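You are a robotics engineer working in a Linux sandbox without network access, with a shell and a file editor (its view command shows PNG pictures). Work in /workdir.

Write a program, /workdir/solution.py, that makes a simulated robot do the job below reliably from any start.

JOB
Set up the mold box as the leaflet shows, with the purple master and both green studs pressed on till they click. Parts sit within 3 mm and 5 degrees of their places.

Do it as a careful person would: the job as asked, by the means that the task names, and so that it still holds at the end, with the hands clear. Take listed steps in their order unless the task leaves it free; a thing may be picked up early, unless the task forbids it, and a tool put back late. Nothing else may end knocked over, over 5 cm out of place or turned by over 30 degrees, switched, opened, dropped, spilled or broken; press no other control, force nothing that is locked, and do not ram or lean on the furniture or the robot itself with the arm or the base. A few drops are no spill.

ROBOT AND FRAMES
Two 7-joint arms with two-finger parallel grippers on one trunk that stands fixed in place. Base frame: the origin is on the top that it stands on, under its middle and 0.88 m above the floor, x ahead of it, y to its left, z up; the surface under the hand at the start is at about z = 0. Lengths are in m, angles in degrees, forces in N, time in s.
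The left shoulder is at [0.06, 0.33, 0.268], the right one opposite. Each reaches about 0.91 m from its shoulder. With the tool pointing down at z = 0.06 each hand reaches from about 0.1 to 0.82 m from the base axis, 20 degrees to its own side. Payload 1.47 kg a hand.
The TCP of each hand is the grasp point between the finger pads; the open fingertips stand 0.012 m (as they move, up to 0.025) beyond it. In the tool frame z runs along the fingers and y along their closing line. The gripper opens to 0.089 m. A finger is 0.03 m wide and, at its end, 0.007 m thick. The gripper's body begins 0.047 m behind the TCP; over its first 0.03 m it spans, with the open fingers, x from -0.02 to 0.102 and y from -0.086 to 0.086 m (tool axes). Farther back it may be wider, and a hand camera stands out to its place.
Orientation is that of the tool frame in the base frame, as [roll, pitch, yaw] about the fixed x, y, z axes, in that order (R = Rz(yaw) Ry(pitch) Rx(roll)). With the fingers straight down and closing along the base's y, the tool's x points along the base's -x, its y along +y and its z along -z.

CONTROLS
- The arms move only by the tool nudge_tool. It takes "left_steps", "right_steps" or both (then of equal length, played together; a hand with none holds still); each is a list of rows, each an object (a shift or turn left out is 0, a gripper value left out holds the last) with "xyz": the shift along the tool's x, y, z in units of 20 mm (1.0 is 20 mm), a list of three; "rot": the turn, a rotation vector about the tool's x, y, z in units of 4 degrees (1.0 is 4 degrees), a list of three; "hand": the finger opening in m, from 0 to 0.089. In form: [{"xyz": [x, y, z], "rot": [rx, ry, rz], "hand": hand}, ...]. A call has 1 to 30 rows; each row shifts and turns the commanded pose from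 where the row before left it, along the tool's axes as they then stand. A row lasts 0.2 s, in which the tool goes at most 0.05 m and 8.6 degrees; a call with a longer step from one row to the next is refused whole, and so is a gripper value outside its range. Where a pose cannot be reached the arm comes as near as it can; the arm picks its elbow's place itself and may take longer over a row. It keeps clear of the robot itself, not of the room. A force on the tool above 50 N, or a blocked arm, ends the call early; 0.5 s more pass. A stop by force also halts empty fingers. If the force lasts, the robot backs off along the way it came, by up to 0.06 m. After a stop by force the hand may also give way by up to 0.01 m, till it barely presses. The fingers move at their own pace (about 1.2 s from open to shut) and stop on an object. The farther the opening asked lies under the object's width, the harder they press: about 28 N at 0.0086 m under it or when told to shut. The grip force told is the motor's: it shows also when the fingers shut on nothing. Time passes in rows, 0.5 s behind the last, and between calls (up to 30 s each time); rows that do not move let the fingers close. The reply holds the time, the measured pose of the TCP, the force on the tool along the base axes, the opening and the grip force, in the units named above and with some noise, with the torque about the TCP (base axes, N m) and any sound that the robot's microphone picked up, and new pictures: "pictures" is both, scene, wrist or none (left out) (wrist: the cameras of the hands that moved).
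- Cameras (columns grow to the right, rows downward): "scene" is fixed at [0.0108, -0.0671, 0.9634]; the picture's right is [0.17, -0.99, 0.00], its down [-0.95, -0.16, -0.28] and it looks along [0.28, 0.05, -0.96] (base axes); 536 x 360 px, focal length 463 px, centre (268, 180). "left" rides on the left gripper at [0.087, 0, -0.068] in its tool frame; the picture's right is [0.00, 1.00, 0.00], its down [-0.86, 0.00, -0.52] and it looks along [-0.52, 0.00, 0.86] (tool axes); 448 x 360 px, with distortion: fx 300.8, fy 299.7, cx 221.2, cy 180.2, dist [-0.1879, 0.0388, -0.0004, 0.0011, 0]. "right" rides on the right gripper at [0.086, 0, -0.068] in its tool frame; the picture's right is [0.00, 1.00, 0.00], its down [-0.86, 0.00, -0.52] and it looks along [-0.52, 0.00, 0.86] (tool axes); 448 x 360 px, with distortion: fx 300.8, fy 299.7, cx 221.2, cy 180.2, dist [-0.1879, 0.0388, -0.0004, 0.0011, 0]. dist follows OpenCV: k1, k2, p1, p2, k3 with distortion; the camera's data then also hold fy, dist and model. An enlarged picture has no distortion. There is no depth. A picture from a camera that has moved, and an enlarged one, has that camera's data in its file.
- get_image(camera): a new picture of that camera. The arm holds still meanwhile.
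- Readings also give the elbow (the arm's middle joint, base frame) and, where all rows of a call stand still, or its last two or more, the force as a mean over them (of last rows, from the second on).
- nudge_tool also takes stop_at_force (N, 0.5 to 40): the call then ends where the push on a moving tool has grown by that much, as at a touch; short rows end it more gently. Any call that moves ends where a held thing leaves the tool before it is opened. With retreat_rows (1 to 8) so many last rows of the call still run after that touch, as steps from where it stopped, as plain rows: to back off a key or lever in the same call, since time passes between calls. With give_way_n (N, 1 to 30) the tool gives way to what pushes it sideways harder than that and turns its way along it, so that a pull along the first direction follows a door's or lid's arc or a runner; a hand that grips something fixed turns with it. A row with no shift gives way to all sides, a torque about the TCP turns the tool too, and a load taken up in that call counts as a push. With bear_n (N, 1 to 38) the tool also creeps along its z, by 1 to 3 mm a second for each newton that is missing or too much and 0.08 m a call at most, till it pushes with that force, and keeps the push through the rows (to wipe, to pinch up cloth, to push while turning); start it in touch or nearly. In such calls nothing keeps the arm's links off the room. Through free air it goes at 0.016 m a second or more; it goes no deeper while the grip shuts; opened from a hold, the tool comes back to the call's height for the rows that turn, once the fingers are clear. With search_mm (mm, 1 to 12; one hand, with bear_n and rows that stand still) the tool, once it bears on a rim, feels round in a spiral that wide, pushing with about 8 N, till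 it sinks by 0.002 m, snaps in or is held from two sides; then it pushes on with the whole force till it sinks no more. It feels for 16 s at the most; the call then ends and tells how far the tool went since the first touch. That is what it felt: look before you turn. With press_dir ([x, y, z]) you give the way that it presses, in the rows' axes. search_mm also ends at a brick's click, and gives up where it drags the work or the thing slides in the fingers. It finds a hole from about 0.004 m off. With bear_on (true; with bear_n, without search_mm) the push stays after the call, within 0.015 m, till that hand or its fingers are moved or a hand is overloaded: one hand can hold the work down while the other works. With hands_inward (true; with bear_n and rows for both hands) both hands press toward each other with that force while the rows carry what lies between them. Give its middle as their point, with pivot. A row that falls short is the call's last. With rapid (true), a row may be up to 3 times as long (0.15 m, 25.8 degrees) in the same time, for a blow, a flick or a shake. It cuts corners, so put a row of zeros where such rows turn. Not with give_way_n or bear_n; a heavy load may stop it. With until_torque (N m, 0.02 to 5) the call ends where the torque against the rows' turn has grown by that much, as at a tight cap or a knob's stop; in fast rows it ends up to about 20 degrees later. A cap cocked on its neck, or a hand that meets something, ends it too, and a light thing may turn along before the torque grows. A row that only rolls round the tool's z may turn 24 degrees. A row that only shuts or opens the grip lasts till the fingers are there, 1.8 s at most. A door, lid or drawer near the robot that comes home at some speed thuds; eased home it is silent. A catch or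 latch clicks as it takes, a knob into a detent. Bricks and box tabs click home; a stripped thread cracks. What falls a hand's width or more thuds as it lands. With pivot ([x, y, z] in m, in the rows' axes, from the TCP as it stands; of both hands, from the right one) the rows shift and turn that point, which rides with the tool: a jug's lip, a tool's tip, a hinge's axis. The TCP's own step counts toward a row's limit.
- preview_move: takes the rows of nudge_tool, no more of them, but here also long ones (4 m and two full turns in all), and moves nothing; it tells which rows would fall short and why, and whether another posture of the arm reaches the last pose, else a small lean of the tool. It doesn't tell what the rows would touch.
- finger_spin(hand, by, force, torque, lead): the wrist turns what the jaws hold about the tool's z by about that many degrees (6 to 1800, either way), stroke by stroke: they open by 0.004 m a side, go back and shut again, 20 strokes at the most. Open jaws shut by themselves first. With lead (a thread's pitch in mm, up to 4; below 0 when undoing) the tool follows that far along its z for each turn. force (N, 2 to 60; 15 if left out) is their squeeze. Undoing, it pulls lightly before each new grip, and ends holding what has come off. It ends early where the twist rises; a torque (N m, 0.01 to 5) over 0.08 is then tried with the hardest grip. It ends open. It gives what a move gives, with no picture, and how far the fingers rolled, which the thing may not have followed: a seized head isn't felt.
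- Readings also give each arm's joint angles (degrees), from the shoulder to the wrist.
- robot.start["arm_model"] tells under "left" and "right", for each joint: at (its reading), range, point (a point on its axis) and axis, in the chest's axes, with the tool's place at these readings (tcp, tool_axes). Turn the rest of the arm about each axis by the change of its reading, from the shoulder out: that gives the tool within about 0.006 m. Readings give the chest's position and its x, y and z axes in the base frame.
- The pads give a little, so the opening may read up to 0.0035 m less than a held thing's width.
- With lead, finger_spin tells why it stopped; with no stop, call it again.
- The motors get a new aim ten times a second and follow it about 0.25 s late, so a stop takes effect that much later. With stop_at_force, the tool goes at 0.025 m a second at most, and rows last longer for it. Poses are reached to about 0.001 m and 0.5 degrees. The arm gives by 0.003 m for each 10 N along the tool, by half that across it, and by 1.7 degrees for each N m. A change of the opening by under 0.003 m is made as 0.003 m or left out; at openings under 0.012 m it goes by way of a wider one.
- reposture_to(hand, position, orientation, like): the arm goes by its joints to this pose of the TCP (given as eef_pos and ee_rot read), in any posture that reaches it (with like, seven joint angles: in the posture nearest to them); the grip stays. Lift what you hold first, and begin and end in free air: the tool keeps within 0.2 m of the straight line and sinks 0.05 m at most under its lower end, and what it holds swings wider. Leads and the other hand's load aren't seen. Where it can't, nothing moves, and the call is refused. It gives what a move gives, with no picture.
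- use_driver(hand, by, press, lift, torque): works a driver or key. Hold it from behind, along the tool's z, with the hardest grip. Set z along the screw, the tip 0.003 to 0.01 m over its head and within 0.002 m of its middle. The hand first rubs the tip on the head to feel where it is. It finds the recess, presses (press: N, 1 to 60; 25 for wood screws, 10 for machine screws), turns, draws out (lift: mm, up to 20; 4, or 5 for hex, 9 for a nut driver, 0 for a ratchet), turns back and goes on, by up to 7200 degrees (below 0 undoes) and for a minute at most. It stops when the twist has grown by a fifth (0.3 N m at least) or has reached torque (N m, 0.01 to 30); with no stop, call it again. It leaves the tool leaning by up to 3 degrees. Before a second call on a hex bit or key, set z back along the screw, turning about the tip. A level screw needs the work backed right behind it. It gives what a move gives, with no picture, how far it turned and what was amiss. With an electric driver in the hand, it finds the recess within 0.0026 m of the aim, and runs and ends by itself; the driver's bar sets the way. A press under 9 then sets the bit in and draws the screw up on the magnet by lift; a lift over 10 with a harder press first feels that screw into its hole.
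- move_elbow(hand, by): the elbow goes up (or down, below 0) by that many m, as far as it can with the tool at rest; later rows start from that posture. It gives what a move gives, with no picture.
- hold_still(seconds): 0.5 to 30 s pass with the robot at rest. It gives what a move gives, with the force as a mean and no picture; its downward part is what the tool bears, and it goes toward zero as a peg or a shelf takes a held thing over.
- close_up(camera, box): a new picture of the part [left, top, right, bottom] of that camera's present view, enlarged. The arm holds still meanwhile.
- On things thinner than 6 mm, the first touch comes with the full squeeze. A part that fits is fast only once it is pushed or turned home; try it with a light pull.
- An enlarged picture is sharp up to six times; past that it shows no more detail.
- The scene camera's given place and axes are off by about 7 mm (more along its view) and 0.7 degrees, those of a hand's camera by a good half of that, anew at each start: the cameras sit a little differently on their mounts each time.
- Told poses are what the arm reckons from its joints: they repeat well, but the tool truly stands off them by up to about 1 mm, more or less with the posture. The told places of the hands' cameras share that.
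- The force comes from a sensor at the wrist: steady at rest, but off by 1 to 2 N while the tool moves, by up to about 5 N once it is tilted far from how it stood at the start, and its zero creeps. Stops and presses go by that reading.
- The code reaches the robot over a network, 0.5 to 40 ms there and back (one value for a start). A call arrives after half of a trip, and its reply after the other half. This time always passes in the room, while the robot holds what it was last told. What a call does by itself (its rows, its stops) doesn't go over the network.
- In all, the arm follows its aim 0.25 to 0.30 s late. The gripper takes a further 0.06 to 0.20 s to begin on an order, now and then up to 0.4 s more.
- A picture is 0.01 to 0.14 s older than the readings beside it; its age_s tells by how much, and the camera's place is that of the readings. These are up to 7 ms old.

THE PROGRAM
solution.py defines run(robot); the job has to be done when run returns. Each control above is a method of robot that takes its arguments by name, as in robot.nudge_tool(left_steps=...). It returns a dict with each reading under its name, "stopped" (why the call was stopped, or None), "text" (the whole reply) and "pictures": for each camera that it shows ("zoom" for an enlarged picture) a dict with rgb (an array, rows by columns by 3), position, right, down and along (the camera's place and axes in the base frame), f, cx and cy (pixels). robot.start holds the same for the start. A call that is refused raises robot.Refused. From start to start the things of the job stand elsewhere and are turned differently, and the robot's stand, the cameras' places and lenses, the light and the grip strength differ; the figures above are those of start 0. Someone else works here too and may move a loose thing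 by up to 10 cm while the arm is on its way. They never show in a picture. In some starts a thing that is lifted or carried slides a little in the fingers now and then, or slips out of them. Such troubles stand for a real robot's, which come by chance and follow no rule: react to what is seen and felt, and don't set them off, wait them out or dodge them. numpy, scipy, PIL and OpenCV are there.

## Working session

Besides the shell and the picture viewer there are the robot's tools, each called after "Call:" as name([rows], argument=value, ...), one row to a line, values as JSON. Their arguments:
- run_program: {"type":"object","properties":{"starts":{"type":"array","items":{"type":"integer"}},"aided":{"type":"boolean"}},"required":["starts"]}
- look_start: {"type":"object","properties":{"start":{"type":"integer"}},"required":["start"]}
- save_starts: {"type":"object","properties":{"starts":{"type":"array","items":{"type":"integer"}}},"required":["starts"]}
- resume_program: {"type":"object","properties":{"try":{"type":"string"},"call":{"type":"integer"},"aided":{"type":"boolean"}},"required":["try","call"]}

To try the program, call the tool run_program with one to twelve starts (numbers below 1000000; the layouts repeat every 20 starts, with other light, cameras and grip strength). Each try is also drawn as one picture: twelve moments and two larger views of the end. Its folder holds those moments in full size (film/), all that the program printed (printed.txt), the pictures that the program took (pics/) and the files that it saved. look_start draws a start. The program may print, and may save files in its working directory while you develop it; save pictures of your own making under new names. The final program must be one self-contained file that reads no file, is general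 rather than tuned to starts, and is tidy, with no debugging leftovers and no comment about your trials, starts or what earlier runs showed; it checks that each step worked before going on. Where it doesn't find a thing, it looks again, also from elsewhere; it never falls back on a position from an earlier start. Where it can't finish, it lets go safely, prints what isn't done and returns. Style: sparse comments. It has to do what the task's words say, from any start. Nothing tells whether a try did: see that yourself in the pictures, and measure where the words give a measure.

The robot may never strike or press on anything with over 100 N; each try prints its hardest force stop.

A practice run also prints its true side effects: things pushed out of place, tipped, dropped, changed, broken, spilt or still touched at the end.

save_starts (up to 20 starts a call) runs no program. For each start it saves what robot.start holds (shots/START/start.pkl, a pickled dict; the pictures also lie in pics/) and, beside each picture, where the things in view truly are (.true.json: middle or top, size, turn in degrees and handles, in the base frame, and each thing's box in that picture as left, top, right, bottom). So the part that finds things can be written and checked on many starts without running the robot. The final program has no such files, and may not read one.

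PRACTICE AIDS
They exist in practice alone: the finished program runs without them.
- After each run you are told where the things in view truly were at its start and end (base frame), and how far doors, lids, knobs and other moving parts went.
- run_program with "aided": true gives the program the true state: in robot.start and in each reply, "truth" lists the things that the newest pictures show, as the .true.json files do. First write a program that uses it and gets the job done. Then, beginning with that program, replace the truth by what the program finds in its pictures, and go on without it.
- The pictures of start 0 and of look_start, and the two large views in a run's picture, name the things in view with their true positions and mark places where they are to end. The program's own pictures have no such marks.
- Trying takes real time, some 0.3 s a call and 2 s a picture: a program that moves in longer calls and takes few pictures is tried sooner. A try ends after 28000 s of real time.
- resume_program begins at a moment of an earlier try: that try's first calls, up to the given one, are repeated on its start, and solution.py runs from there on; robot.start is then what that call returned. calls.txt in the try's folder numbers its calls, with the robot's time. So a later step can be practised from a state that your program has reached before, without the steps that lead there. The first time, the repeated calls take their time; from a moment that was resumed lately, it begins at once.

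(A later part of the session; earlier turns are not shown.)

View /workdir/v/sc0.png

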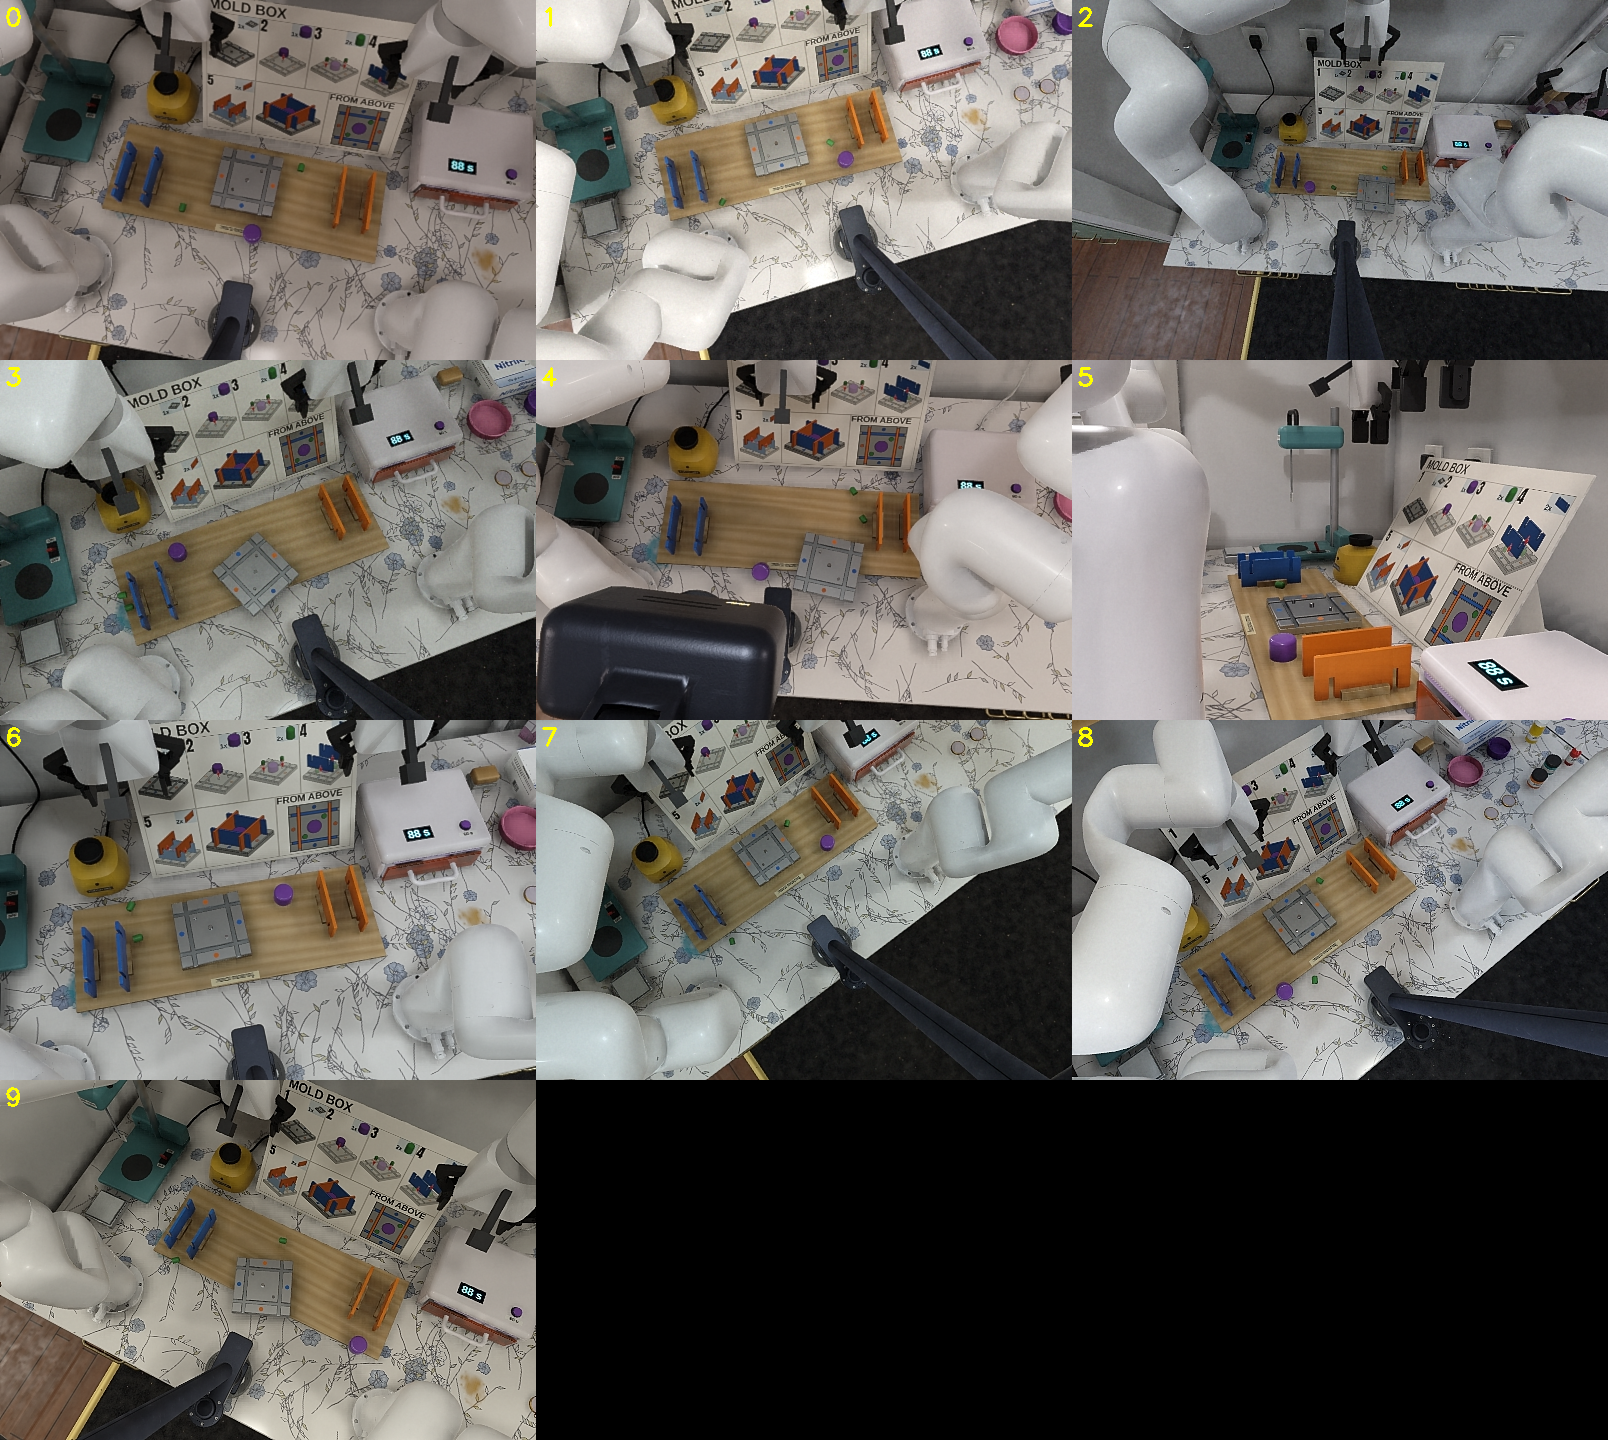

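View /workdir/v/sc1.png

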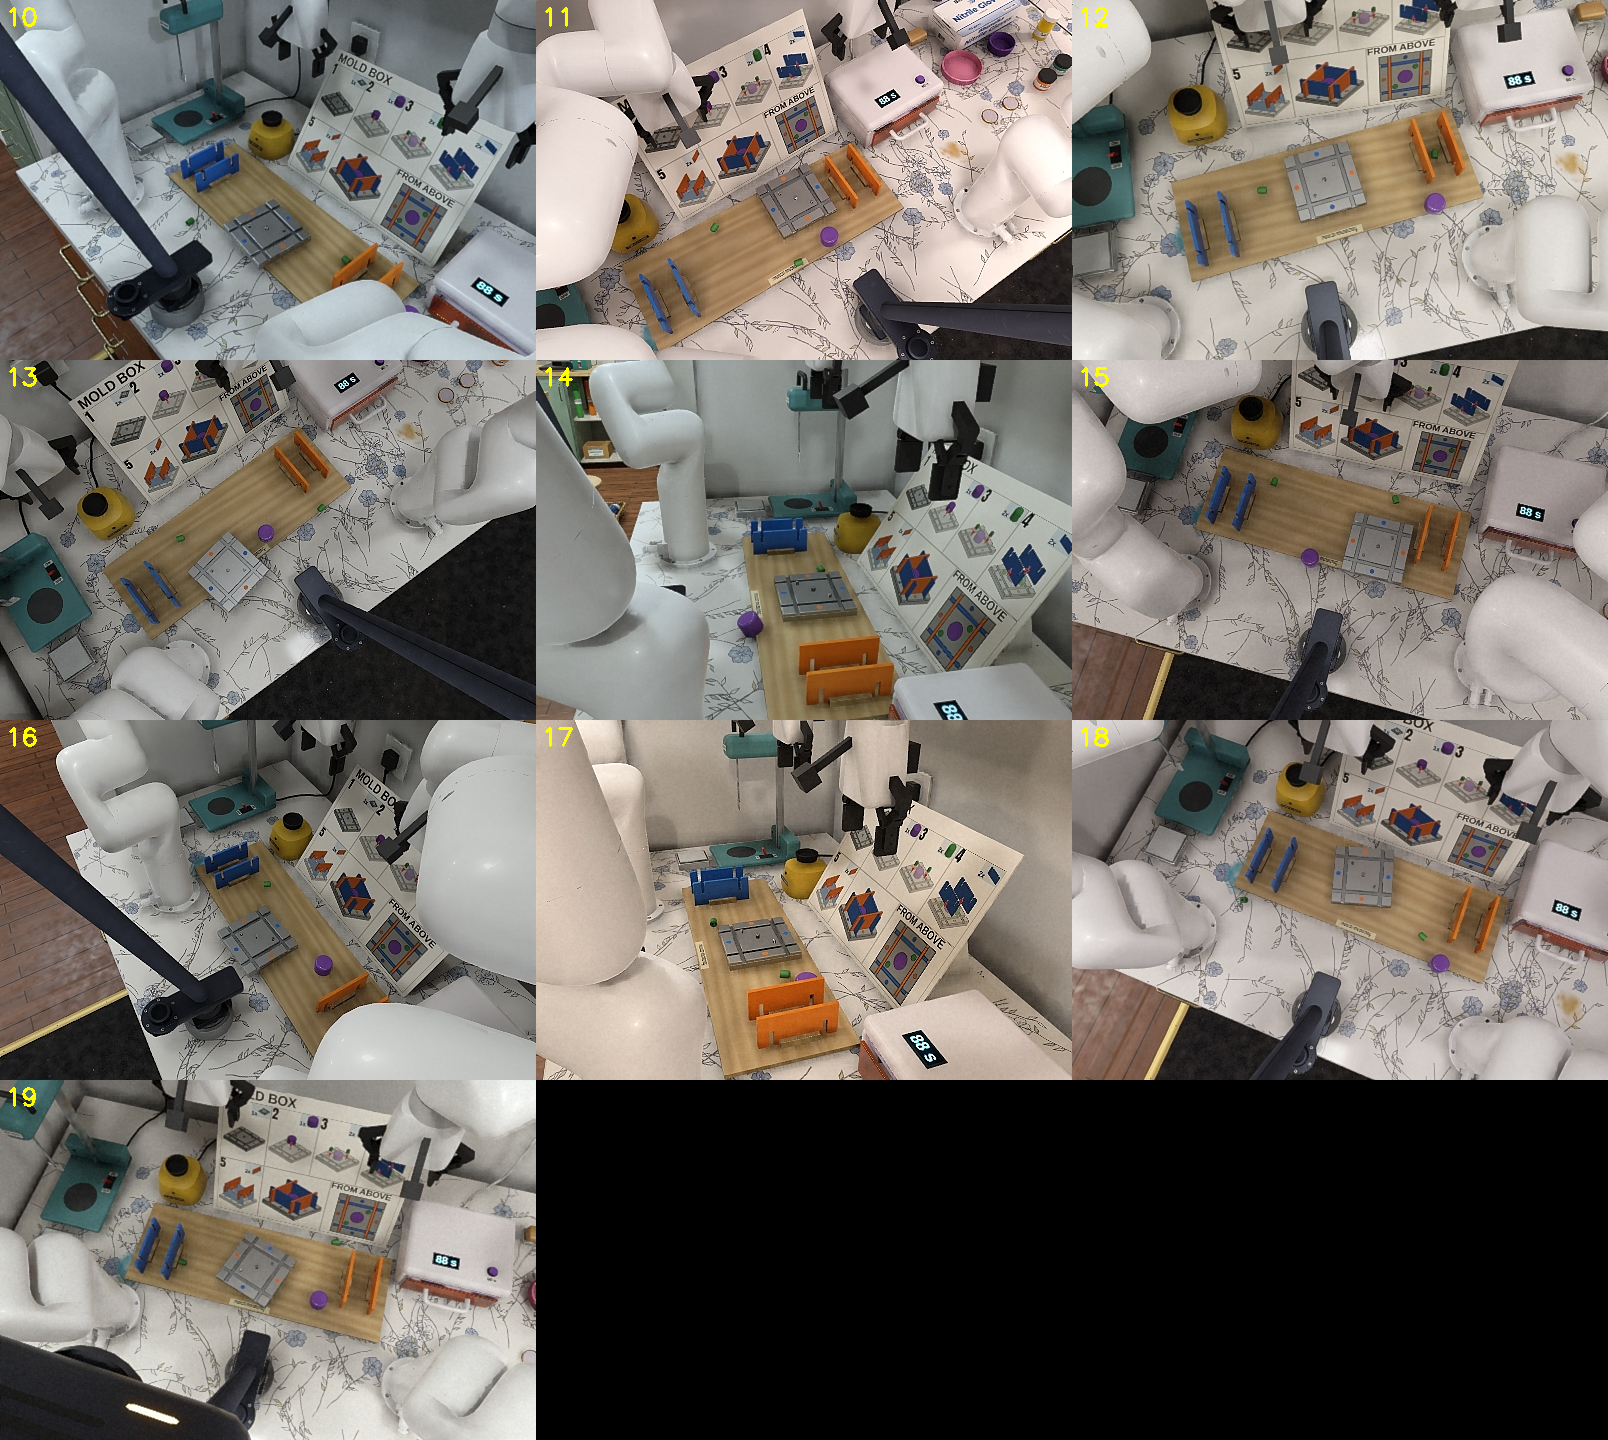

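```bash
cd /workdir; python3 -c "
import json,pickle
for s in range(20):
    seen={}
    for c in ['scene','left','right']:
        for t in json.load(open(f'shots/{s}/pics/000_{c}.true.json'))['things']:
            seen[(t['name'],tuple(t['centre']))]=t
    d=pickle.load(open(f'shots/{s}/start.pkl','rb'))
    print('==',s,d['left_eef_pos'],d['left_ee_rot'],d['right_eef_pos'],d['right_ee_rot'], d['chest position'], d['pictures']['scene']['rgb'].shape, d['pictures']['left']['rgb'].shape, d['pictures']['left']['f'])
    for (n,c),t in sorted(seen.items()):
        if n in ('grooved base','paperweight master','locating stud','blue wall','orange wall','mold box leaflet'):
            print('  ',n[:14].ljust(14),c,t['size'] if s<3 or n.startswith('pap') else '',t['yaw'],t['tilt'],t['foot_top_z'])
"
```

```text
== 0 [0.4377, 0.1498, 0.2741] [-180.0, -0.1, -179.9] [0.3966, -0.2381, 0.3293] [180.0, 0.0, 179.9] [0.0, 0.0, 0.268] (360, 536, 3) (360, 448, 3) 300.8
   blue wall      (0.259, 0.224, 0.036) [0.12, 0.006, 0.054] -2.0 0 [0.009, 0.063]
   blue wall      (0.261, 0.284, 0.036) [0.12, 0.006, 0.054] -2.0 0 [0.009, 0.063]
   grooved base   (0.288, 0.028, 0.022) [0.132, 0.132, 0.026] -92.0 0 [0.009, 0.035]
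   locating stud  (0.21, 0.152, 0.016) [0.014, 0.014, 0.018] 177.0 90 [0.009, 0.023]
   locating stud  (0.341, -0.079, 0.016) [0.014, 0.014, 0.018] -3.0 90 [0.009, 0.023]
   mold box leafl (0.495, -0.06, 0.133) [0.42, 0.193, 0.265] -90.0 0 [0.0, 0.265]
   orange wall    (0.279, -0.226, 0.036) [0.12, 0.006, 0.054] -2.0 0 [0.009, 0.063]
   orange wall    (0.281, -0.166, 0.036) [0.12, 0.006, 0.054] -2.0 0 [0.009, 0.063]
   paperweight ma (0.179, -0.002, 0.023) [0.038, 0.038, 0.028] -149.0 0 [0.009, 0.037]
== 1 [0.3731, 0.274, 0.3532] [-180.0, 0.0, -180.0] [0.3786, -0.0998, 0.3237] [-180.0, 0.0, -180.0] [0.0001, 0.0002, 0.2681] (360, 536, 3) (360, 448, 3) 300.8
   blue wall      (0.246, 0.309, 0.036) [0.12, 0.006, 0.054] -2.0 0 [0.009, 0.063]
   blue wall      (0.247, 0.369, 0.036) [0.12, 0.006, 0.054] -2.0 0 [0.009, 0.063]
   grooved base   (0.275, 0.113, 0.022) [0.132, 0.132, 0.026] -92.0 0 [0.009, 0.035]
   locating stud  (0.176, 0.275, 0.016) [0.014, 0.014, 0.018] 134.0 90 [0.009, 0.023]
   locating stud  (0.244, -0.014, 0.016) [0.014, 0.014, 0.018] 36.0 90 [0.009, 0.023]
   mold box leafl (0.491, 0.039, 0.133) [0.42, 0.193, 0.265] -91.0 0 [0.0, 0.265]
   orange wall    (0.267, -0.142, 0.036) [0.12, 0.006, 0.054] -2.0 0 [0.009, 0.063]
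   orange wall    (0.268, -0.082, 0.036) [0.12, 0.006, 0.054] -2.0 0 [0.009, 0.063]
   paperweight ma (0.192, -0.037, 0.023) [0.038, 0.038, 0.028] -143.0 0 [0.009, 0.037]
== 2 [0.4626, -0.0205, 0.3467] [-180.0, 0.0, -180.0] [0.372, -0.5218, 0.317] [-180.0, 0.1, 179.9] [-0.0001, -0.0001, 0.2679] (360, 536, 3) (360, 448, 3) 300.8
   blue wall      (0.265, 0.188, 0.036) [0.12, 0.006, 0.054] 0.0 0 [0.009, 0.063]
   blue wall      (0.265, 0.248, 0.036) [0.12, 0.006, 0.054] 0.0 0 [0.009, 0.063]
   grooved base   (0.198, -0.1, 0.022) [0.132, 0.132, 0.026] -94.0 0 [0.009, 0.035]
   mold box leafl (0.508, -0.079, 0.133) [0.42, 0.193, 0.265] -90.0 0 [0.0, 0.265]
   orange wall    (0.299, -0.262, 0.036) [0.12, 0.006, 0.054] 0.0 0 [0.009, 0.063]
   orange wall    (0.299, -0.202, 0.036) [0.12, 0.006, 0.054] 0.0 0 [0.009, 0.063]
   paperweight ma (0.209, 0.135, 0.023) [0.038, 0.038, 0.028] 123.0 0 [0.009, 0.037]
== 3 [0.3344, 0.2035, 0.3515] [180.0, 0.0, 179.9] [0.3659, -0.139, 0.3316] [-180.0, 0.0, 179.9] [0.0002, 0.0, 0.2679] (360, 536, 3) (360, 448, 3) 300.8
   blue wall      (0.228, 0.3, 0.036)  2.0 0 [0.009, 0.063]
   blue wall      (0.23, 0.24, 0.036)  2.0 0 [0.009, 0.063]
   grooved base   (0.207, 0.052, 0.022)  113.0 0 [0.009, 0.035]
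   locating stud  (0.227, 0.324, 0.016)  -91.0 90 [0.009, 0.023]
   locating stud  (0.257, 0.333, 0.016)  88.0 90 [0.009, 0.023]
   mold box leafl (0.489, -0.014, 0.133)  -88.0 0 [0.0, 0.265]
   orange wall    (0.277, -0.149, 0.036)  2.0 0 [0.009, 0.063]
   orange wall    (0.279, -0.209, 0.036)  2.0 0 [0.009, 0.063]
   paperweight ma (0.308, 0.195, 0.023) [0.038, 0.038, 0.028] -66.0 0 [0.009, 0.037]
== 4 [0.3918, -0.0024, 0.2758] [-180.0, 0.1, 180.0] [0.375, -0.5193, 0.3402] [-179.8, 0.4, 179.8] [0.0, -0.0, 0.2681] (360, 536, 3) (360, 448, 3) 300.8
   blue wall      (0.215, 0.185, 0.036)  0.0 0 [0.009, 0.063]
   blue wall      (0.215, 0.245, 0.036)  0.0 0 [0.009, 0.063]
   grooved base   (0.145, -0.1, 0.022)  -9.0 0 [0.009, 0.035]
   locating stud  (0.26, -0.173, 0.016)  124.0 90 [0.008, 0.024]
   locating stud  (0.329, -0.148, 0.016)  125.0 90 [0.008, 0.024]
   mold box leafl (0.486, -0.079, 0.133)  -90.0 0 [0.0, 0.265]
   orange wall    (0.249, -0.265, 0.036)  0.0 0 [0.009, 0.063]
   orange wall    (0.249, -0.205, 0.036)  0.0 0 [0.009, 0.063]
   paperweight ma (0.126, 0.047, 0.02) [0.038, 0.038, 0.028] 34.0 23 [-0.003, 0.043]
== 5 [0.4182, 0.1979, 0.3045] [-179.9, 0.0, -179.9] [0.3668, -0.139, 0.3494] [180.0, 0.0, 179.9] [0.0, 0.0, 0.2679] (360, 536, 3) (360, 448, 3) 300.8
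   blue wall      (0.255, 0.306, 0.036)  0.0 0 [0.009, 0.063]
   blue wall      (0.255, 0.366, 0.036)  0.0 0 [0.009, 0.063]
   grooved base   (0.291, 0.111, 0.022)  -90.0 0 [0.009, 0.035]
   locating stud  (0.268, 0.276, 0.016)  -41.0 90 [0.009, 0.023]
   locating stud  (0.334, -0.047, 0.016)  105.0 90 [0.009, 0.023]
   mold box leafl (0.512, 0.037, 0.133)  -89.0 0 [0.0, 0.265]
   orange wall    (0.291, -0.144, 0.036)  0.0 0 [0.009, 0.063]
   orange wall    (0.291, -0.084, 0.036)  0.0 0 [0.009, 0.063]
   paperweight ma (0.217, -0.022, 0.023) [0.038, 0.038, 0.028] 140.0 0 [0.009, 0.037]
== 6 [0.3777, 0.1023, 0.3505] [-180.0, 0.0, 179.9] [0.3834, -0.2594, 0.322] [180.0, 0.0, 179.9] [0.0001, 0.0, 0.2679] (360, 536, 3) (360, 448, 3) 300.8
   blue wall      (0.253, 0.197, 0.036)  -1.0 0 [0.009, 0.063]
   blue wall      (0.253, 0.257, 0.036)  -1.0 0 [0.009, 0.063]
   grooved base   (0.28, 0.032, 0.022)  2.0 0 [0.009, 0.035]
   locating stud  (0.291, 0.17, 0.016)  -81.0 90 [0.009, 0.023]
   locating stud  (0.358, 0.178, 0.016)  147.0 90 [0.009, 0.023]
   mold box leafl (0.509, -0.081, 0.133)  -91.0 0 [0.0, 0.265]
   orange wall    (0.282, -0.253, 0.036)  -1.0 0 [0.009, 0.063]
   orange wall    (0.283, -0.193, 0.036)  -1.0 0 [0.009, 0.063]
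   paperweight ma (0.323, -0.118, 0.023) [0.038, 0.038, 0.028] 147.0 0 [0.009, 0.037]
== 7 [0.4548, 0.0855, 0.276] [-180.0, 0.0, 180.0] [0.3374, -0.199, 0.3427] [-180.0, 0.0, 180.0] [-0.0002, -0.0, 0.2679] (360, 536, 3) (360, 448, 3) 300.8
   blue wall      (0.265, 0.185, 0.036)  0.0 0 [0.009, 0.063]
   blue wall      (0.265, 0.245, 0.036)  0.0 0 [0.009, 0.063]
   grooved base   (0.3, -0.01, 0.022)  -90.0 0 [0.009, 0.035]
   locating stud  (0.163, 0.195, 0.007)  -111.0 90 [-0.001, 0.015]
   locating stud  (0.334, -0.103, 0.016)  -49.0 90 [0.009, 0.023]
   mold box leafl (0.517, -0.073, 0.133)  -88.0 0 [0.0, 0.265]
   orange wall    (0.299, -0.265, 0.036)  0.0 0 [0.009, 0.063]
   orange wall    (0.299, -0.205, 0.036)  0.0 0 [0.009, 0.063]
   paperweight ma (0.224, -0.155, 0.023) [0.038, 0.038, 0.028] -79.0 0 [0.009, 0.037]
== 8 [0.3801, 0.0955, 0.306] [180.0, 0.0, 180.0] [0.4168, -0.2012, 0.3107] [-180.0, 0.1, 179.9] [-0.0, 0.0, 0.2679] (360, 536, 3) (360, 448, 3) 300.8
   blue wall      (0.26, 0.236, 0.036)  0.0 0 [0.009, 0.063]
   blue wall      (0.26, 0.296, 0.036)  0.0 0 [0.009, 0.063]
   grooved base   (0.296, 0.041, 0.022)  -90.0 0 [0.009, 0.035]
   locating stud  (0.154, 0.099, 0.007)  -122.0 90 [-0.003, 0.017]
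   locating stud  (0.352, -0.06, 0.016)  -61.0 90 [0.009, 0.023]
   mold box leafl (0.507, -0.023, 0.133)  -90.0 0 [0.0, 0.265]
   orange wall    (0.297, -0.214, 0.036)  0.0 0 [0.009, 0.063]
   orange wall    (0.297, -0.154, 0.036)  0.0 0 [0.009, 0.063]
   paperweight ma (0.172, 0.171, 0.02) [0.038, 0.038, 0.028] 29.0 25 [-0.003, 0.044]
== 9 [0.437, 0.1533, 0.2772] [180.0, 0.0, 180.0] [0.3747, -0.2721, 0.3596] [180.0, 0.1, 179.9] [-0.0001, -0.0001, 0.2682] (360, 536, 3) (360, 448, 3) 300.8
   blue wall      (0.255, 0.206, 0.036)  -1.0 0 [0.009, 0.063]
   blue wall      (0.255, 0.266, 0.036)  -1.0 0 [0.009, 0.063]
   grooved base   (0.207, 0.021, 0.022)  22.0 0 [0.009, 0.035]
   locating stud  (0.176, 0.235, 0.016)  -52.0 90 [0.009, 0.023]
   locating stud  (0.331, 0.03, 0.016)  110.0 90 [0.009, 0.023]
   mold box leafl (0.517, -0.06, 0.133)  -92.0 0 [0.0, 0.265]
   orange wall    (0.284, -0.245, 0.036)  -1.0 0 [0.009, 0.063]
   orange wall    (0.285, -0.185, 0.036)  -1.0 0 [0.009, 0.063]
   paperweight ma (0.178, -0.225, 0.023) [0.038, 0.038, 0.028] -106.0 0 [0.009, 0.037]
== 10 [0.4434, 0.1331, 0.2828] [180.0, 0.0, 180.0] [0.3594, -0.2916, 0.359] [-180.0, 0.1, 179.9] [-0.0001, -0.0, 0.268] (360, 536, 3) (360, 448, 3) 300.8
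   blue wall      (0.261, 0.207, 0.036)  -2.0 0 [0.009, 0.063]
   blue wall      (0.263, 0.267, 0.036)  -2.0 0 [0.009, 0.063]
   grooved base   (0.231, 0.007, 0.022)  83.0 0 [0.009, 0.035]
   locating stud  (0.137, 0.149, 0.007)  -114.0 90 [0.0, 0.014]
   locating stud  (0.298, -0.151, 0.016)  93.0 90 [0.009, 0.023]
   mold box leafl (0.516, -0.067, 0.133)  -91.0 0 [0.0, 0.265]
   orange wall    (0.279, -0.244, 0.036)  -2.0 0 [0.009, 0.063]
   orange wall    (0.281, -0.184, 0.036)  -2.0 0 [0.009, 0.063]
   paperweight ma (0.282, -0.309, 0.014) [0.038, 0.038, 0.028] -1.0 0 [0.0, 0.028]
== 11 [0.4365, 0.1544, 0.2716] [180.0, 0.0, 180.0] [0.4086, -0.2163, 0.283] [-179.9, 0.0, 179.9] [0.0, -0.0001, 0.268] (360, 536, 3) (360, 448, 3) 300.8
   blue wall      (0.258, 0.291, 0.036)  -2.0 0 [0.009, 0.063]
   blue wall      (0.26, 0.351, 0.036)  -2.0 0 [0.009, 0.063]
   grooved base   (0.302, 0.001, 0.022)  -4.0 0 [0.009, 0.035]
   locating stud  (0.181, 0.074, 0.016)  75.0 90 [0.009, 0.023]
   locating stud  (0.344, 0.182, 0.016)  112.0 90 [0.009, 0.023]
   mold box leafl (0.498, 0.026, 0.133)  -89.0 0 [0.0, 0.265]
   orange wall    (0.274, -0.16, 0.036)  -2.0 0 [0.009, 0.063]
   orange wall    (0.276, -0.1, 0.036)  -2.0 0 [0.009, 0.063]
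   paperweight ma (0.191, -0.01, 0.023) [0.038, 0.038, 0.028] 98.0 0 [0.009, 0.037]
== 12 [0.4624, -0.0091, 0.2532] [180.0, 0.0, 180.0] [0.4346, -0.3303, 0.2538] [-179.8, 0.2, 179.9] [0.0001, -0.0001, 0.2681] (360, 536, 3) (360, 448, 3) 300.8
   blue wall      (0.213, 0.208, 0.036)  5.0 0 [0.009, 0.063]
   blue wall      (0.218, 0.148, 0.036)  5.0 0 [0.009, 0.063]
   grooved base   (0.269, -0.043, 0.022)  -85.0 0 [0.009, 0.035]
   locating stud  (0.276, 0.079, 0.016)  78.0 90 [0.009, 0.023]
   locating stud  (0.281, -0.268, 0.016)  -19.0 90 [0.009, 0.023]
   mold box leafl (0.504, -0.115, 0.133)  -92.0 0 [0.0, 0.265]
   orange wall    (0.284, -0.238, 0.036)  5.0 0 [0.009, 0.063]
   orange wall    (0.289, -0.297, 0.036)  5.0 0 [0.009, 0.063]
   paperweight ma (0.182, -0.241, 0.023) [0.038, 0.038, 0.028] 43.0 0 [0.009, 0.037]
== 13 [0.4565, 0.2964, 0.2585] [-179.9, 0.0, -179.9] [0.3814, -0.0887, 0.3588] [180.0, 0.0, 179.9] [-0.0, 0.0, 0.2682] (360, 536, 3) (360, 448, 3) 300.8
   blue wall      (0.232, 0.32, 0.036)  3.0 0 [0.009, 0.063]
   blue wall      (0.234, 0.26, 0.036)  3.0 0 [0.009, 0.063]
   grooved base   (0.178, 0.125, 0.022)  11.0 0 [0.009, 0.035]
   locating stud  (0.176, -0.135, 0.016)  108.0 90 [0.009, 0.023]
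   locating stud  (0.305, 0.172, 0.016)  -117.0 90 [0.009, 0.023]
   orange wall    (0.287, -0.128, 0.036)  3.0 0 [0.009, 0.063]
   orange wall    (0.29, -0.188, 0.036)  3.0 0 [0.009, 0.063]
   paperweight ma (0.199, 0.006, 0.023) [0.038, 0.038, 0.028] -37.0 0 [0.009, 0.037]
== 14 [0.3294, 0.2117, 0.3573] [-180.0, 0.0, 179.9] [0.3629, -0.1464, 0.3272] [-179.9, 0.0, 180.0] [0.0, -0.0001, 0.2679] (360, 536, 3) (360, 448, 3) 300.8
   blue wall      (0.262, 0.295, 0.036)  -1.0 0 [0.009, 0.063]
   blue wall      (0.262, 0.355, 0.036)  -1.0 0 [0.009, 0.063]
   grooved base   (0.295, 0.099, 0.022)  -91.0 0 [0.009, 0.035]
   locating stud  (0.254, 0.324, 0.016)  32.0 90 [0.008, 0.024]
   locating stud  (0.331, 0.192, 0.016)  12.0 90 [0.008, 0.024]
   mold box leafl (0.528, 0.03, 0.133)  -87.0 0 [0.0, 0.265]
   orange wall    (0.291, -0.155, 0.036)  -1.0 0 [0.009, 0.063]
   orange wall    (0.292, -0.095, 0.036)  -1.0 0 [0.009, 0.063]
   paperweight ma (0.171, 0.026, 0.021) [0.038, 0.038, 0.028] 74.0 26 [-0.002, 0.043]
== 15 [0.4609, 0.0404, 0.2295] [-180.0, 0.0, -180.0] [0.4251, -0.4712, 0.2598] [180.0, 0.1, 180.0] [-0.0001, 0.0002, 0.2679] (360, 536, 3) (360, 448, 3) 300.8
   blue wall      (0.259, 0.245, 0.036)  -1.0 0 [0.009, 0.063]
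   blue wall      (0.26, 0.305, 0.036)  -1.0 0 [0.009, 0.063]
   grooved base   (0.238, -0.059, 0.022)  91.0 0 [0.009, 0.035]
   locating stud  (0.328, 0.2, 0.016)  -4.0 90 [0.009, 0.023]
   locating stud  (0.356, -0.071, 0.016)  30.0 90 [0.009, 0.023]
   mold box leafl (0.52, -0.013, 0.133)  -88.0 0 [0.0, 0.265]
   orange wall    (0.284, -0.206, 0.036)  -1.0 0 [0.009, 0.063]
   orange wall    (0.285, -0.146, 0.036)  -1.0 0 [0.009, 0.063]
   paperweight ma (0.179, 0.075, 0.023) [0.038, 0.038, 0.028] -129.0 0 [0.009, 0.037]
== 16 [0.3991, 0.234, 0.3321] [180.0, 0.1, 180.0] [0.3843, -0.0743, 0.3082] [180.0, 0.0, 180.0] [-0.0001, -0.0001, 0.2678] (360, 536, 3) (360, 448, 3) 300.8
   blue wall      (0.215, 0.285, 0.036)  0.0 0 [0.009, 0.063]
   blue wall      (0.215, 0.345, 0.036)  0.0 0 [0.009, 0.063]
   grooved base   (0.168, 0.1, 0.022)  -86.0 0 [0.009, 0.035]
   locating stud  (0.269, 0.23, 0.016)  -63.0 90 [0.009, 0.023]
   mold box leafl (0.46, 0.041, 0.133)  -90.0 0 [0.0, 0.265]
   orange wall    (0.249, -0.165, 0.036)  0.0 0 [0.009, 0.063]
   orange wall    (0.249, -0.105, 0.036)  0.0 0 [0.009, 0.063]
   paperweight ma (0.257, -0.03, 0.023) [0.038, 0.038, 0.028] 97.0 0 [0.009, 0.037]
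== 17 [0.39, 0.249, 0.3107] [-180.0, 0.1, 180.0] [0.3831, -0.083, 0.2898] [180.0, 0.1, 179.9] [0.0001, -0.0002, 0.2681] (360, 536, 3) (360, 448, 3) 300.8
   blue wall      (0.246, 0.308, 0.036)  -2.0 0 [0.009, 0.063]
   blue wall      (0.248, 0.368, 0.036)  -2.0 0 [0.009, 0.063]
   grooved base   (0.274, 0.112, 0.022)  -92.0 0 [0.009, 0.035]
   locating stud  (0.209, 0.215, 0.016)  75.0 90 [0.009, 0.023]
   locating stud  (0.292, 0.002, 0.016)  -25.0 90 [0.009, 0.023]
   mold box leafl (0.525, 0.045, 0.133)  -89.0 0 [0.0, 0.265]
   orange wall    (0.264, -0.143, 0.036)  -2.0 0 [0.009, 0.063]
   orange wall    (0.266, -0.083, 0.036)  -2.0 0 [0.009, 0.063]
   paperweight ma (0.314, -0.045, 0.023) [0.038, 0.038, 0.028] 6.0 0 [0.009, 0.037]
== 18 [0.378, 0.1026, 0.3471] [180.0, 0.0, 180.0] [0.4182, -0.1978, 0.3176] [-180.0, 0.1, 180.0] [0.0001, -0.0, 0.2679] (360, 536, 3) (360, 448, 3) 300.8
   blue wall      (0.265, 0.185, 0.036)  0.0 0 [0.009, 0.063]
   blue wall      (0.265, 0.245, 0.036)  0.0 0 [0.009, 0.063]
   grooved base   (0.31, 0.018, 0.022)  17.0 0 [0.009, 0.035]
   locating stud  (0.165, 0.243, 0.009)  -173.0 157 [-0.003, 0.021]
   locating stud  (0.232, -0.148, 0.016)  65.0 90 [0.009, 0.023]
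   mold box leafl (0.505, -0.07, 0.133)  -90.0 0 [0.0, 0.265]
   orange wall    (0.299, -0.265, 0.036)  0.0 0 [0.009, 0.063]
   orange wall    (0.299, -0.205, 0.036)  0.0 0 [0.009, 0.063]
   paperweight ma (0.188, -0.2, 0.023) [0.038, 0.038, 0.028] -56.0 0 [0.009, 0.037]
== 19 [0.3565, 0.1624, 0.3582] [-179.9, 0.0, -180.0] [0.3505, -0.1746, 0.325] [-180.0, 0.0, -180.0] [0.0, -0.0001, 0.2681] (360, 536, 3) (360, 448, 3) 300.8
   blue wall      (0.215, 0.235, 0.036)  0.0 0 [0.009, 0.063]
   blue wall      (0.215, 0.295, 0.036)  0.0 0 [0.009, 0.063]
   grooved base   (0.229, 0.046, 0.022)  -109.0 0 [0.009, 0.035]
   locating stud  (0.203, 0.212, 0.016)  -104.0 90 [0.009, 0.023]
   locating stud  (0.343, -0.113, 0.007)  25.0 90 [-0.001, 0.015]
   mold box leafl (0.455, -0.02, 0.133)  -90.0 0 [0.0, 0.265]
   orange wall    (0.249, -0.215, 0.036)  0.0 0 [0.009, 0.063]
   orange wall    (0.249, -0.155, 0.036)  0.0 0 [0.009, 0.063]
   paperweight ma (0.191, -0.104, 0.023) [0.038, 0.038, 0.028] 111.0 0 [0.009, 0.037]
```

Call:
look_start(start=14)

```text
clock: 0.0
left_eef_pos: [0.3294, 0.2117, 0.3573]
left_ee_rot: [-180.0, 0.0, 179.9]
left_force: [0.0, 0.0, 0.0]
left_moment: [0.0, 0.0, 0.0]
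left_grip_width: 0.0888
left_gripper_force: 0.1
left_joint angles: [52.6, -38.2, -19.1, 126.7, -11.7, 89.9, -142.6]
left_elbow: [-0.0119, 0.4531, 0.5289]
right_eef_pos: [0.3629, -0.1464, 0.3272]
right_ee_rot: [-179.9, 0.0, 180.0]
right_force: [0.0, 0.0, 0.0]
right_moment: [0.0, 0.0, 0.0]
right_grip_width: 0.0888
right_gripper_force: 0.0
right_joint angles: [61.0, -26.9, -23.3, 123.9, -10.5, 81.3, -138.4]
right_elbow: [0.035, -0.4181, 0.5512]
chest position: [0.0, -0.0001, 0.2679]
chest axes: [[1.0, -0.0004, 0.0], [0.0004, 1.0, 0.0], [0.0, 0.0, 1.0]]
pictures: runs/002_start14/pics/000_scene.png, runs/002_start14/pics/000_right.png, runs/002_start14/pics/000_left.png
```

```bash
mkdir -p /workdir/dev; cd /workdir; cat > dev/lib0.py <<'EOF'
import numpy as np, cv2, math, pickle
from scipy.spatial.transform import Rotation as Rot

def rotm(rpy): return Rot.from_euler('xyz', rpy, degrees=True).as_matrix()
def Rz(a): return Rot.from_euler('z', a, degrees=True).as_matrix()
def Ry(a): return Rot.from_euler('y', a, degrees=True).as_matrix()
def Rx(a): return Rot.from_euler('x', a, degrees=True).as_matrix()
DOWN = np.diag([-1., 1., -1.])

class Bot:
    def __init__(s, robot):
        s.r = robot; s.last = robot.start
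    def pose(s, h):
        return np.array(s.last[h+'_eef_pos']), rotm(s.last[h+'_ee_rot'])
    def rows(s, p0, R0, p1, R1, step=0.04, ang=8.0, hand=None):
        rv = Rot.from_matrix(R0.T @ R1).as_rotvec(degrees=True)
        n = max(1, math.ceil(np.linalg.norm(p1-p0)/step), math.ceil(np.linalg.norm(rv)/ang))
        out = []; R = R0
        for i in range(n):
            row = dict(xyz=list(map(float, R.T @ (p1-p0)/n/0.02)), rot=list(map(float, rv/n/4)))
            if hand is not None: row['hand'] = hand
            out.append(row); R = R @ Rot.from_rotvec(rv/n, degrees=True).as_matrix()
        return out
    def go(s, h, p, R=None, step=0.04, ang=8.0, hand=None, **kw):
        p0, R0 = s.pose(h)
        if R is None: R = R0
        rows = s.rows(p0, R0, np.array(p, float), R, step, ang, hand)
        for i in range(0, len(rows), 30):
            s.last = s.r.nudge_tool(**{h+'_steps': rows[i:i+30]}, **kw)
            if s.last['stopped']: break
        p1, R1 = s.pose(h)
        print('go', h, np.round(p,4), 'err', np.round((p1-p)*1000,1), 'ang %.1f' % np.degrees(Rot.from_matrix(R1.T@R).magnitude()), 'F', s.last[h+'_force'], 'w', s.last[h+'_grip_width'], s.last['stopped'], s.last[h+'_joint angles'])
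        return s.last
    def grip(s, h, w):
        s.last = s.r.nudge_tool(**{h+'_steps': [dict(hand=w)]})
        print('grip', w, s.last[h+'_grip_width'], s.last[h+'_gripper_force'])
EOF
cat dev/lib0.py > solution.py; cat >> solution.py <<'EOF'
def run(robot):
    b = Bot(robot)
    print(robot.start.keys())
    print(robot.start.get('truth'))
    b.go('left', [0.30, 0.3, 0.30], DOWN)
    b.go('right', [0.30, -0.06, 0.30], DOWN)
    r = b.go('right', [0.27, -0.06, 0.28], Ry(-25)@DOWN, pictures='both')
    print(r['text'])
    for box in ([0,0,224,180],[224,0,448,180],[112,0,336,180],[0,90,224,270],[224,90,448,270],[112,90,336,270]):
        z = robot.close_up(camera='right', box=box)
    print(z['text'], {k:(v if k!='rgb' else v.shape) for k,v in z['pictures']['zoom'].items()})
    b.go('right', [0.30, 0.028, 0.12], DOWN, pictures='wrist')
    z = robot.close_up(camera='right', box=[112,60,336,240])
    b.go('right', [0.24, 0.028, 0.14], Ry(31)@DOWN, pictures='wrist')
    z = robot.close_up(camera='right', box=[112,90,336,270])
    b.go('right', [0.30, -0.3, 0.30], DOWN)
    z = robot.close_up(camera='scene', box=[200,0,420,160])
    z = robot.close_up(camera='scene', box=[320,90,410,160])
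    z = robot.close_up(camera='scene', box=[200,140,300,230])
EOF
```

```text
(no output)
```

Call:
run_program(starts=[0], aided=true)

```text
start 0: the program ran to its end; ended at 12 s after 17 calls; force stops 0; side effects: none; picture: runs/003_start0/film.png
truly, at the start (base frame, m): grooved base middle [0.288, 0.028, 0.022], turned -92.0 degrees; blue wall middle [0.261, 0.284, 0.036], turned -2.0 degrees; orange wall middle [0.281, -0.166, 0.036], turned -2.0 degrees; blue wall middle [0.259, 0.224, 0.036], turned -2.0 degrees; orange wall middle [0.279, -0.226, 0.036], turned -2.0 degrees; paperweight master middle [0.179, -0.002, 0.023], turned -149.0 degrees; locating stud middle [0.21, 0.152, 0.016], turned 177.0 degrees; locating stud middle [0.341, -0.079, 0.016], turned -3.0 degrees; paint shaker rubber cup middle [0.453, 0.23, 0.082], slid to -0.0 (shut 0.0, open 0.004); paint shaker plug middle [0.673, 0.15, 0.24], turned -90.0 degrees; paint shaker middle [0.453, 0.23, 0.035], turned -90.0 degrees; paint shaker cord middle [0.627, 0.167, 0.062]; mold box leaflet middle [0.495, -0.06, 0.133], turned -90.0 degrees; resin stirrer head middle [0.396, 0.45, 0.299], slid to 0.0 (shut 0.0, open 0.11); ultraviolet lamp middle [0.418, -0.42, 0.048], turned -90.0 degrees; resin stirrer paddle middle [0.348, 0.45, 0.184], turned to 0.0 degrees (shut 0.0, open 360.0)
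truly, at the end (base frame, m): grooved base middle [0.288, 0.028, 0.022], turned -92.0 degrees; blue wall middle [0.261, 0.284, 0.036], turned -2.0 degrees; orange wall middle [0.281, -0.166, 0.036], turned -2.0 degrees; blue wall middle [0.259, 0.224, 0.036], turned -2.0 degrees; orange wall middle [0.279, -0.226, 0.036], turned -2.0 degrees; paperweight master middle [0.179, -0.002, 0.023], turned -149.0 degrees; locating stud middle [0.21, 0.152, 0.016], turned 177.0 degrees; locating stud middle [0.341, -0.079, 0.016], turned -3.0 degrees; resin stirrer head middle [0.396, 0.45, 0.299], slid to 0.0 (shut 0.0, open 0.11); paint shaker rubber cup middle [0.453, 0.23, 0.082], slid to -0.0 (shut 0.0, open 0.004); ultraviolet lamp start button middle [0.368, -0.485, 0.1], slid to -0.0 (shut 0.0, open 0.003); ultraviolet lamp middle [0.418, -0.42, 0.048], turned -90.0 degrees; resin stirrer power switch middle [0.399, 0.398, 0.035], turned to -0.0 degrees (shut 0.0, open 40.0); ultraviolet lamp tray middle [0.375, -0.42, 0.019], slid to 0.0 (shut 0.0, open 0.13); resin stirrer middle [0.383, 0.45, 0.185], turned -90.0 degrees; paint shaker middle [0.453, 0.23, 0.035], turned -90.0 degrees
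truly, parts that move: paint shaker rubber cup slides from 0 (shut) to 4 (open) mm: -0 at the start, -0 to -0 on the way, -0 at the end; resin stirrer head slides from 0 (shut) to 110 (open) mm: 0 at the start, 0 to 0 on the way, 0 at the end; resin stirrer paddle turns from 0 (shut) to 360 (open) degrees: 0 at the start, 0 to 0 on the way, 0 at the end; resin stirrer power switch turns from 0 (shut) to 40 (open) degrees: -0 at the start, -0 to -0 on the way, -0 at the end; ultraviolet lamp start button slides from 0 (shut) to 3 (open) mm: -0 at the start, -0 to -0 on the way, -0 at the end; ultraviolet lamp tray slides from 0 (shut) to 130 (open) mm: 0 at the start, 0 to 0 on the way, 0 at the end
[0.495, -0.06, 0.133], 'size': [0.42, 0.193, 0.265], 'yaw': -90.0, 'tilt': 0, 'foot_top_z': [0.0, 0.265]}, {'name': 'resin stirrer head', 'centre': [0.396, 0.45, 0.299], 'handles': [[0.353, 0.45, 0.357]], 'moves': 'slides', 'axis': [0.0, 0.0, -1.0], 'now': 0.0, 'shut_open': [0.0, 0.11]}, {'name': 'ultraviolet lamp', 'centre': [0.418, -0.42, 0.048], 'size': [0.224, 0.184, 0.095], 'yaw': -90.0, 'tilt': 0, 'foot_top_z': [0.0, 0.095]}, {'name': 'resin stirrer paddle', 'centre': [0.348, 0.45, 0.184], 'moves': 'turns', 'axis': [0.0, 0.0, 1.0], 'pivot': [0.348, 0.45, 0.2], 'now': 0.0, 'shut_open': [0.0, 360.0]}]
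go left [0.3 0.3 0.3] err [-0.1  0.4 -0.2] ang 0.1 F [0.4, -0.2, 0.1] w 0.0888 None [31.3, -50.5, -15.8, 143.2, -12.1, 86.3, -158.1]
go right [ 0.3  -0.06  0.3 ] err [-0.8 -0.4  0.1] ang 0.1 F [0.2, 0.2, 0.0] w 0.0888 None [85.8, -27.5, -30.3, 127.2, -13.8, 77.3, -118.4]
go right [ 0.27 -0.06  0.28] err [ 0.9 -0.8 -0.1] ang 0.4 F [-0.6, 0.6, -0.1] w 0.0888 None [80.3, -37.9, -11.8, 145.3, -33.8, 66.5, -97.4]
clock: 5.3
left_eef_pos: [0.2998, 0.3005, 0.2997]
left_ee_rot: [-180.0, -0.1, -179.9]
left_force: [0.3, 0.1, 0.2]
left_moment: [-0.03, 0.04, 0.0]
left_grip_width: 0.0888
left_gripper_force: 0.0
left_joint angles: [31.3, -50.4, -15.8, 143.2, -12.1, 86.3, -158.1]
left_elbow: [-0.098, 0.443, 0.494]
right_eef_pos: [0.2709, -0.0608, 0.2799]
right_ee_rot: [179.6, 25.1, -180.0]
right_force: [-0.6, 0.6, -0.1]
right_moment: [-0.07, -0.08, -0.04]
right_grip_width: 0.0888
right_gripper_force: 0.0
right_joint angles: [80.3, -37.9, -11.8, 145.3, -33.8, 66.5, -97.4]
right_elbow: [0.0469, -0.469, 0.5309]
right joints allow a turn about the tool's z of: [350.0, -100.0]
chest position: [0.0, 0.0, 0.268]
chest axes: [[1.0, 0.0, 0.0], [0.0, 1.0, 0.0], [0.0, 0.0, 1.0]]
1.89 times; it has an f, cx and cy of its own {'position': array([ 0.1639, -0.0613,  0.3043]), 'right': array([-0.0011,  1.    ,  0.0054]), 'down': array([ 0.5569, -0.0038,  0.8305]), 'along': array([ 0.8305,  0.0039, -0.5569]), 'f': 569.9, 'cx': 218.5, 'cy': 179.4, 'age_s': 0.11, 'rgb': (358, 448, 3)}
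go right [0.3   0.028 0.12 ] err [-0.3 -0.7 -0.5] ang 0.5 F [-0.5, -0.1, 0.1] w 0.0888 None [85.9, 2.1, -29.7, 134.1, 1.1, 44.3, -124.4]
go right [0.24  0.028 0.14 ] err [-0.4  0.5  0.7] ang 0.3 F [0.3, 0.9, 0.3] w 0.0888 None [83.2, 10.0, -34.0, 122.5, 29.8, 73.7, -146.3]
go right [ 0.3 -0.3  0.3] err [ 0.8 -0.6  0.3] ang 0.2 F [-0.2, 0.1, 0.0] w 0.0888 None [55.7, -58.2, -29.3, 141.8, -24.6, 92.7, -142.1]
```

```bash
cd /workdir/runs/003_start0; ls -R; cat calls.txt
```

```text
.:
calls.txt
film
film.png
pics
printed.txt
solution.py

./film:
00_0s.png
01_0s.png
02_5s.png
03_5s.png
04_5s.png
05_5s.png
06_12s.png
07_12s.png
08_12s.png
09_12s.png
10_12s.png
11_12s.png

./pics:
000_left.json
000_left.png
000_right.json
000_right.png
000_scene.json
000_scene.png
003_right.json
003_right.png
003_scene.json
003_scene.png
004_zoom.json
004_zoom.png
005_zoom.json
005_zoom.png
006_zoom.json
006_zoom.png
007_zoom.json
007_zoom.png
008_zoom.json
008_zoom.png
009_zoom.json
009_zoom.png
010_right.json
010_right.png
011_zoom.json
011_zoom.png
012_right.json
012_right.png
013_zoom.json
013_zoom.png
016_zoom.json
016_zoom.png
017_zoom.json
017_zoom.png
018_zoom.json
018_zoom.png
1 2.0 s nudge_tool
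2 3.9 s nudge_tool
3 5.3 s nudge_tool
4 5.3 s close_up
5 5.4 s close_up
6 5.4 s close_up
7 5.5 s close_up
8 5.5 s close_up
9 5.6 s close_up
10 7.3 s nudge_tool
11 7.4 s close_up
12 8.8 s nudge_tool
13 8.8 s close_up
14 11.6 s nudge_tool
15 11.6 s close_up
16 11.7 s close_up
17 11.7 s close_up
```

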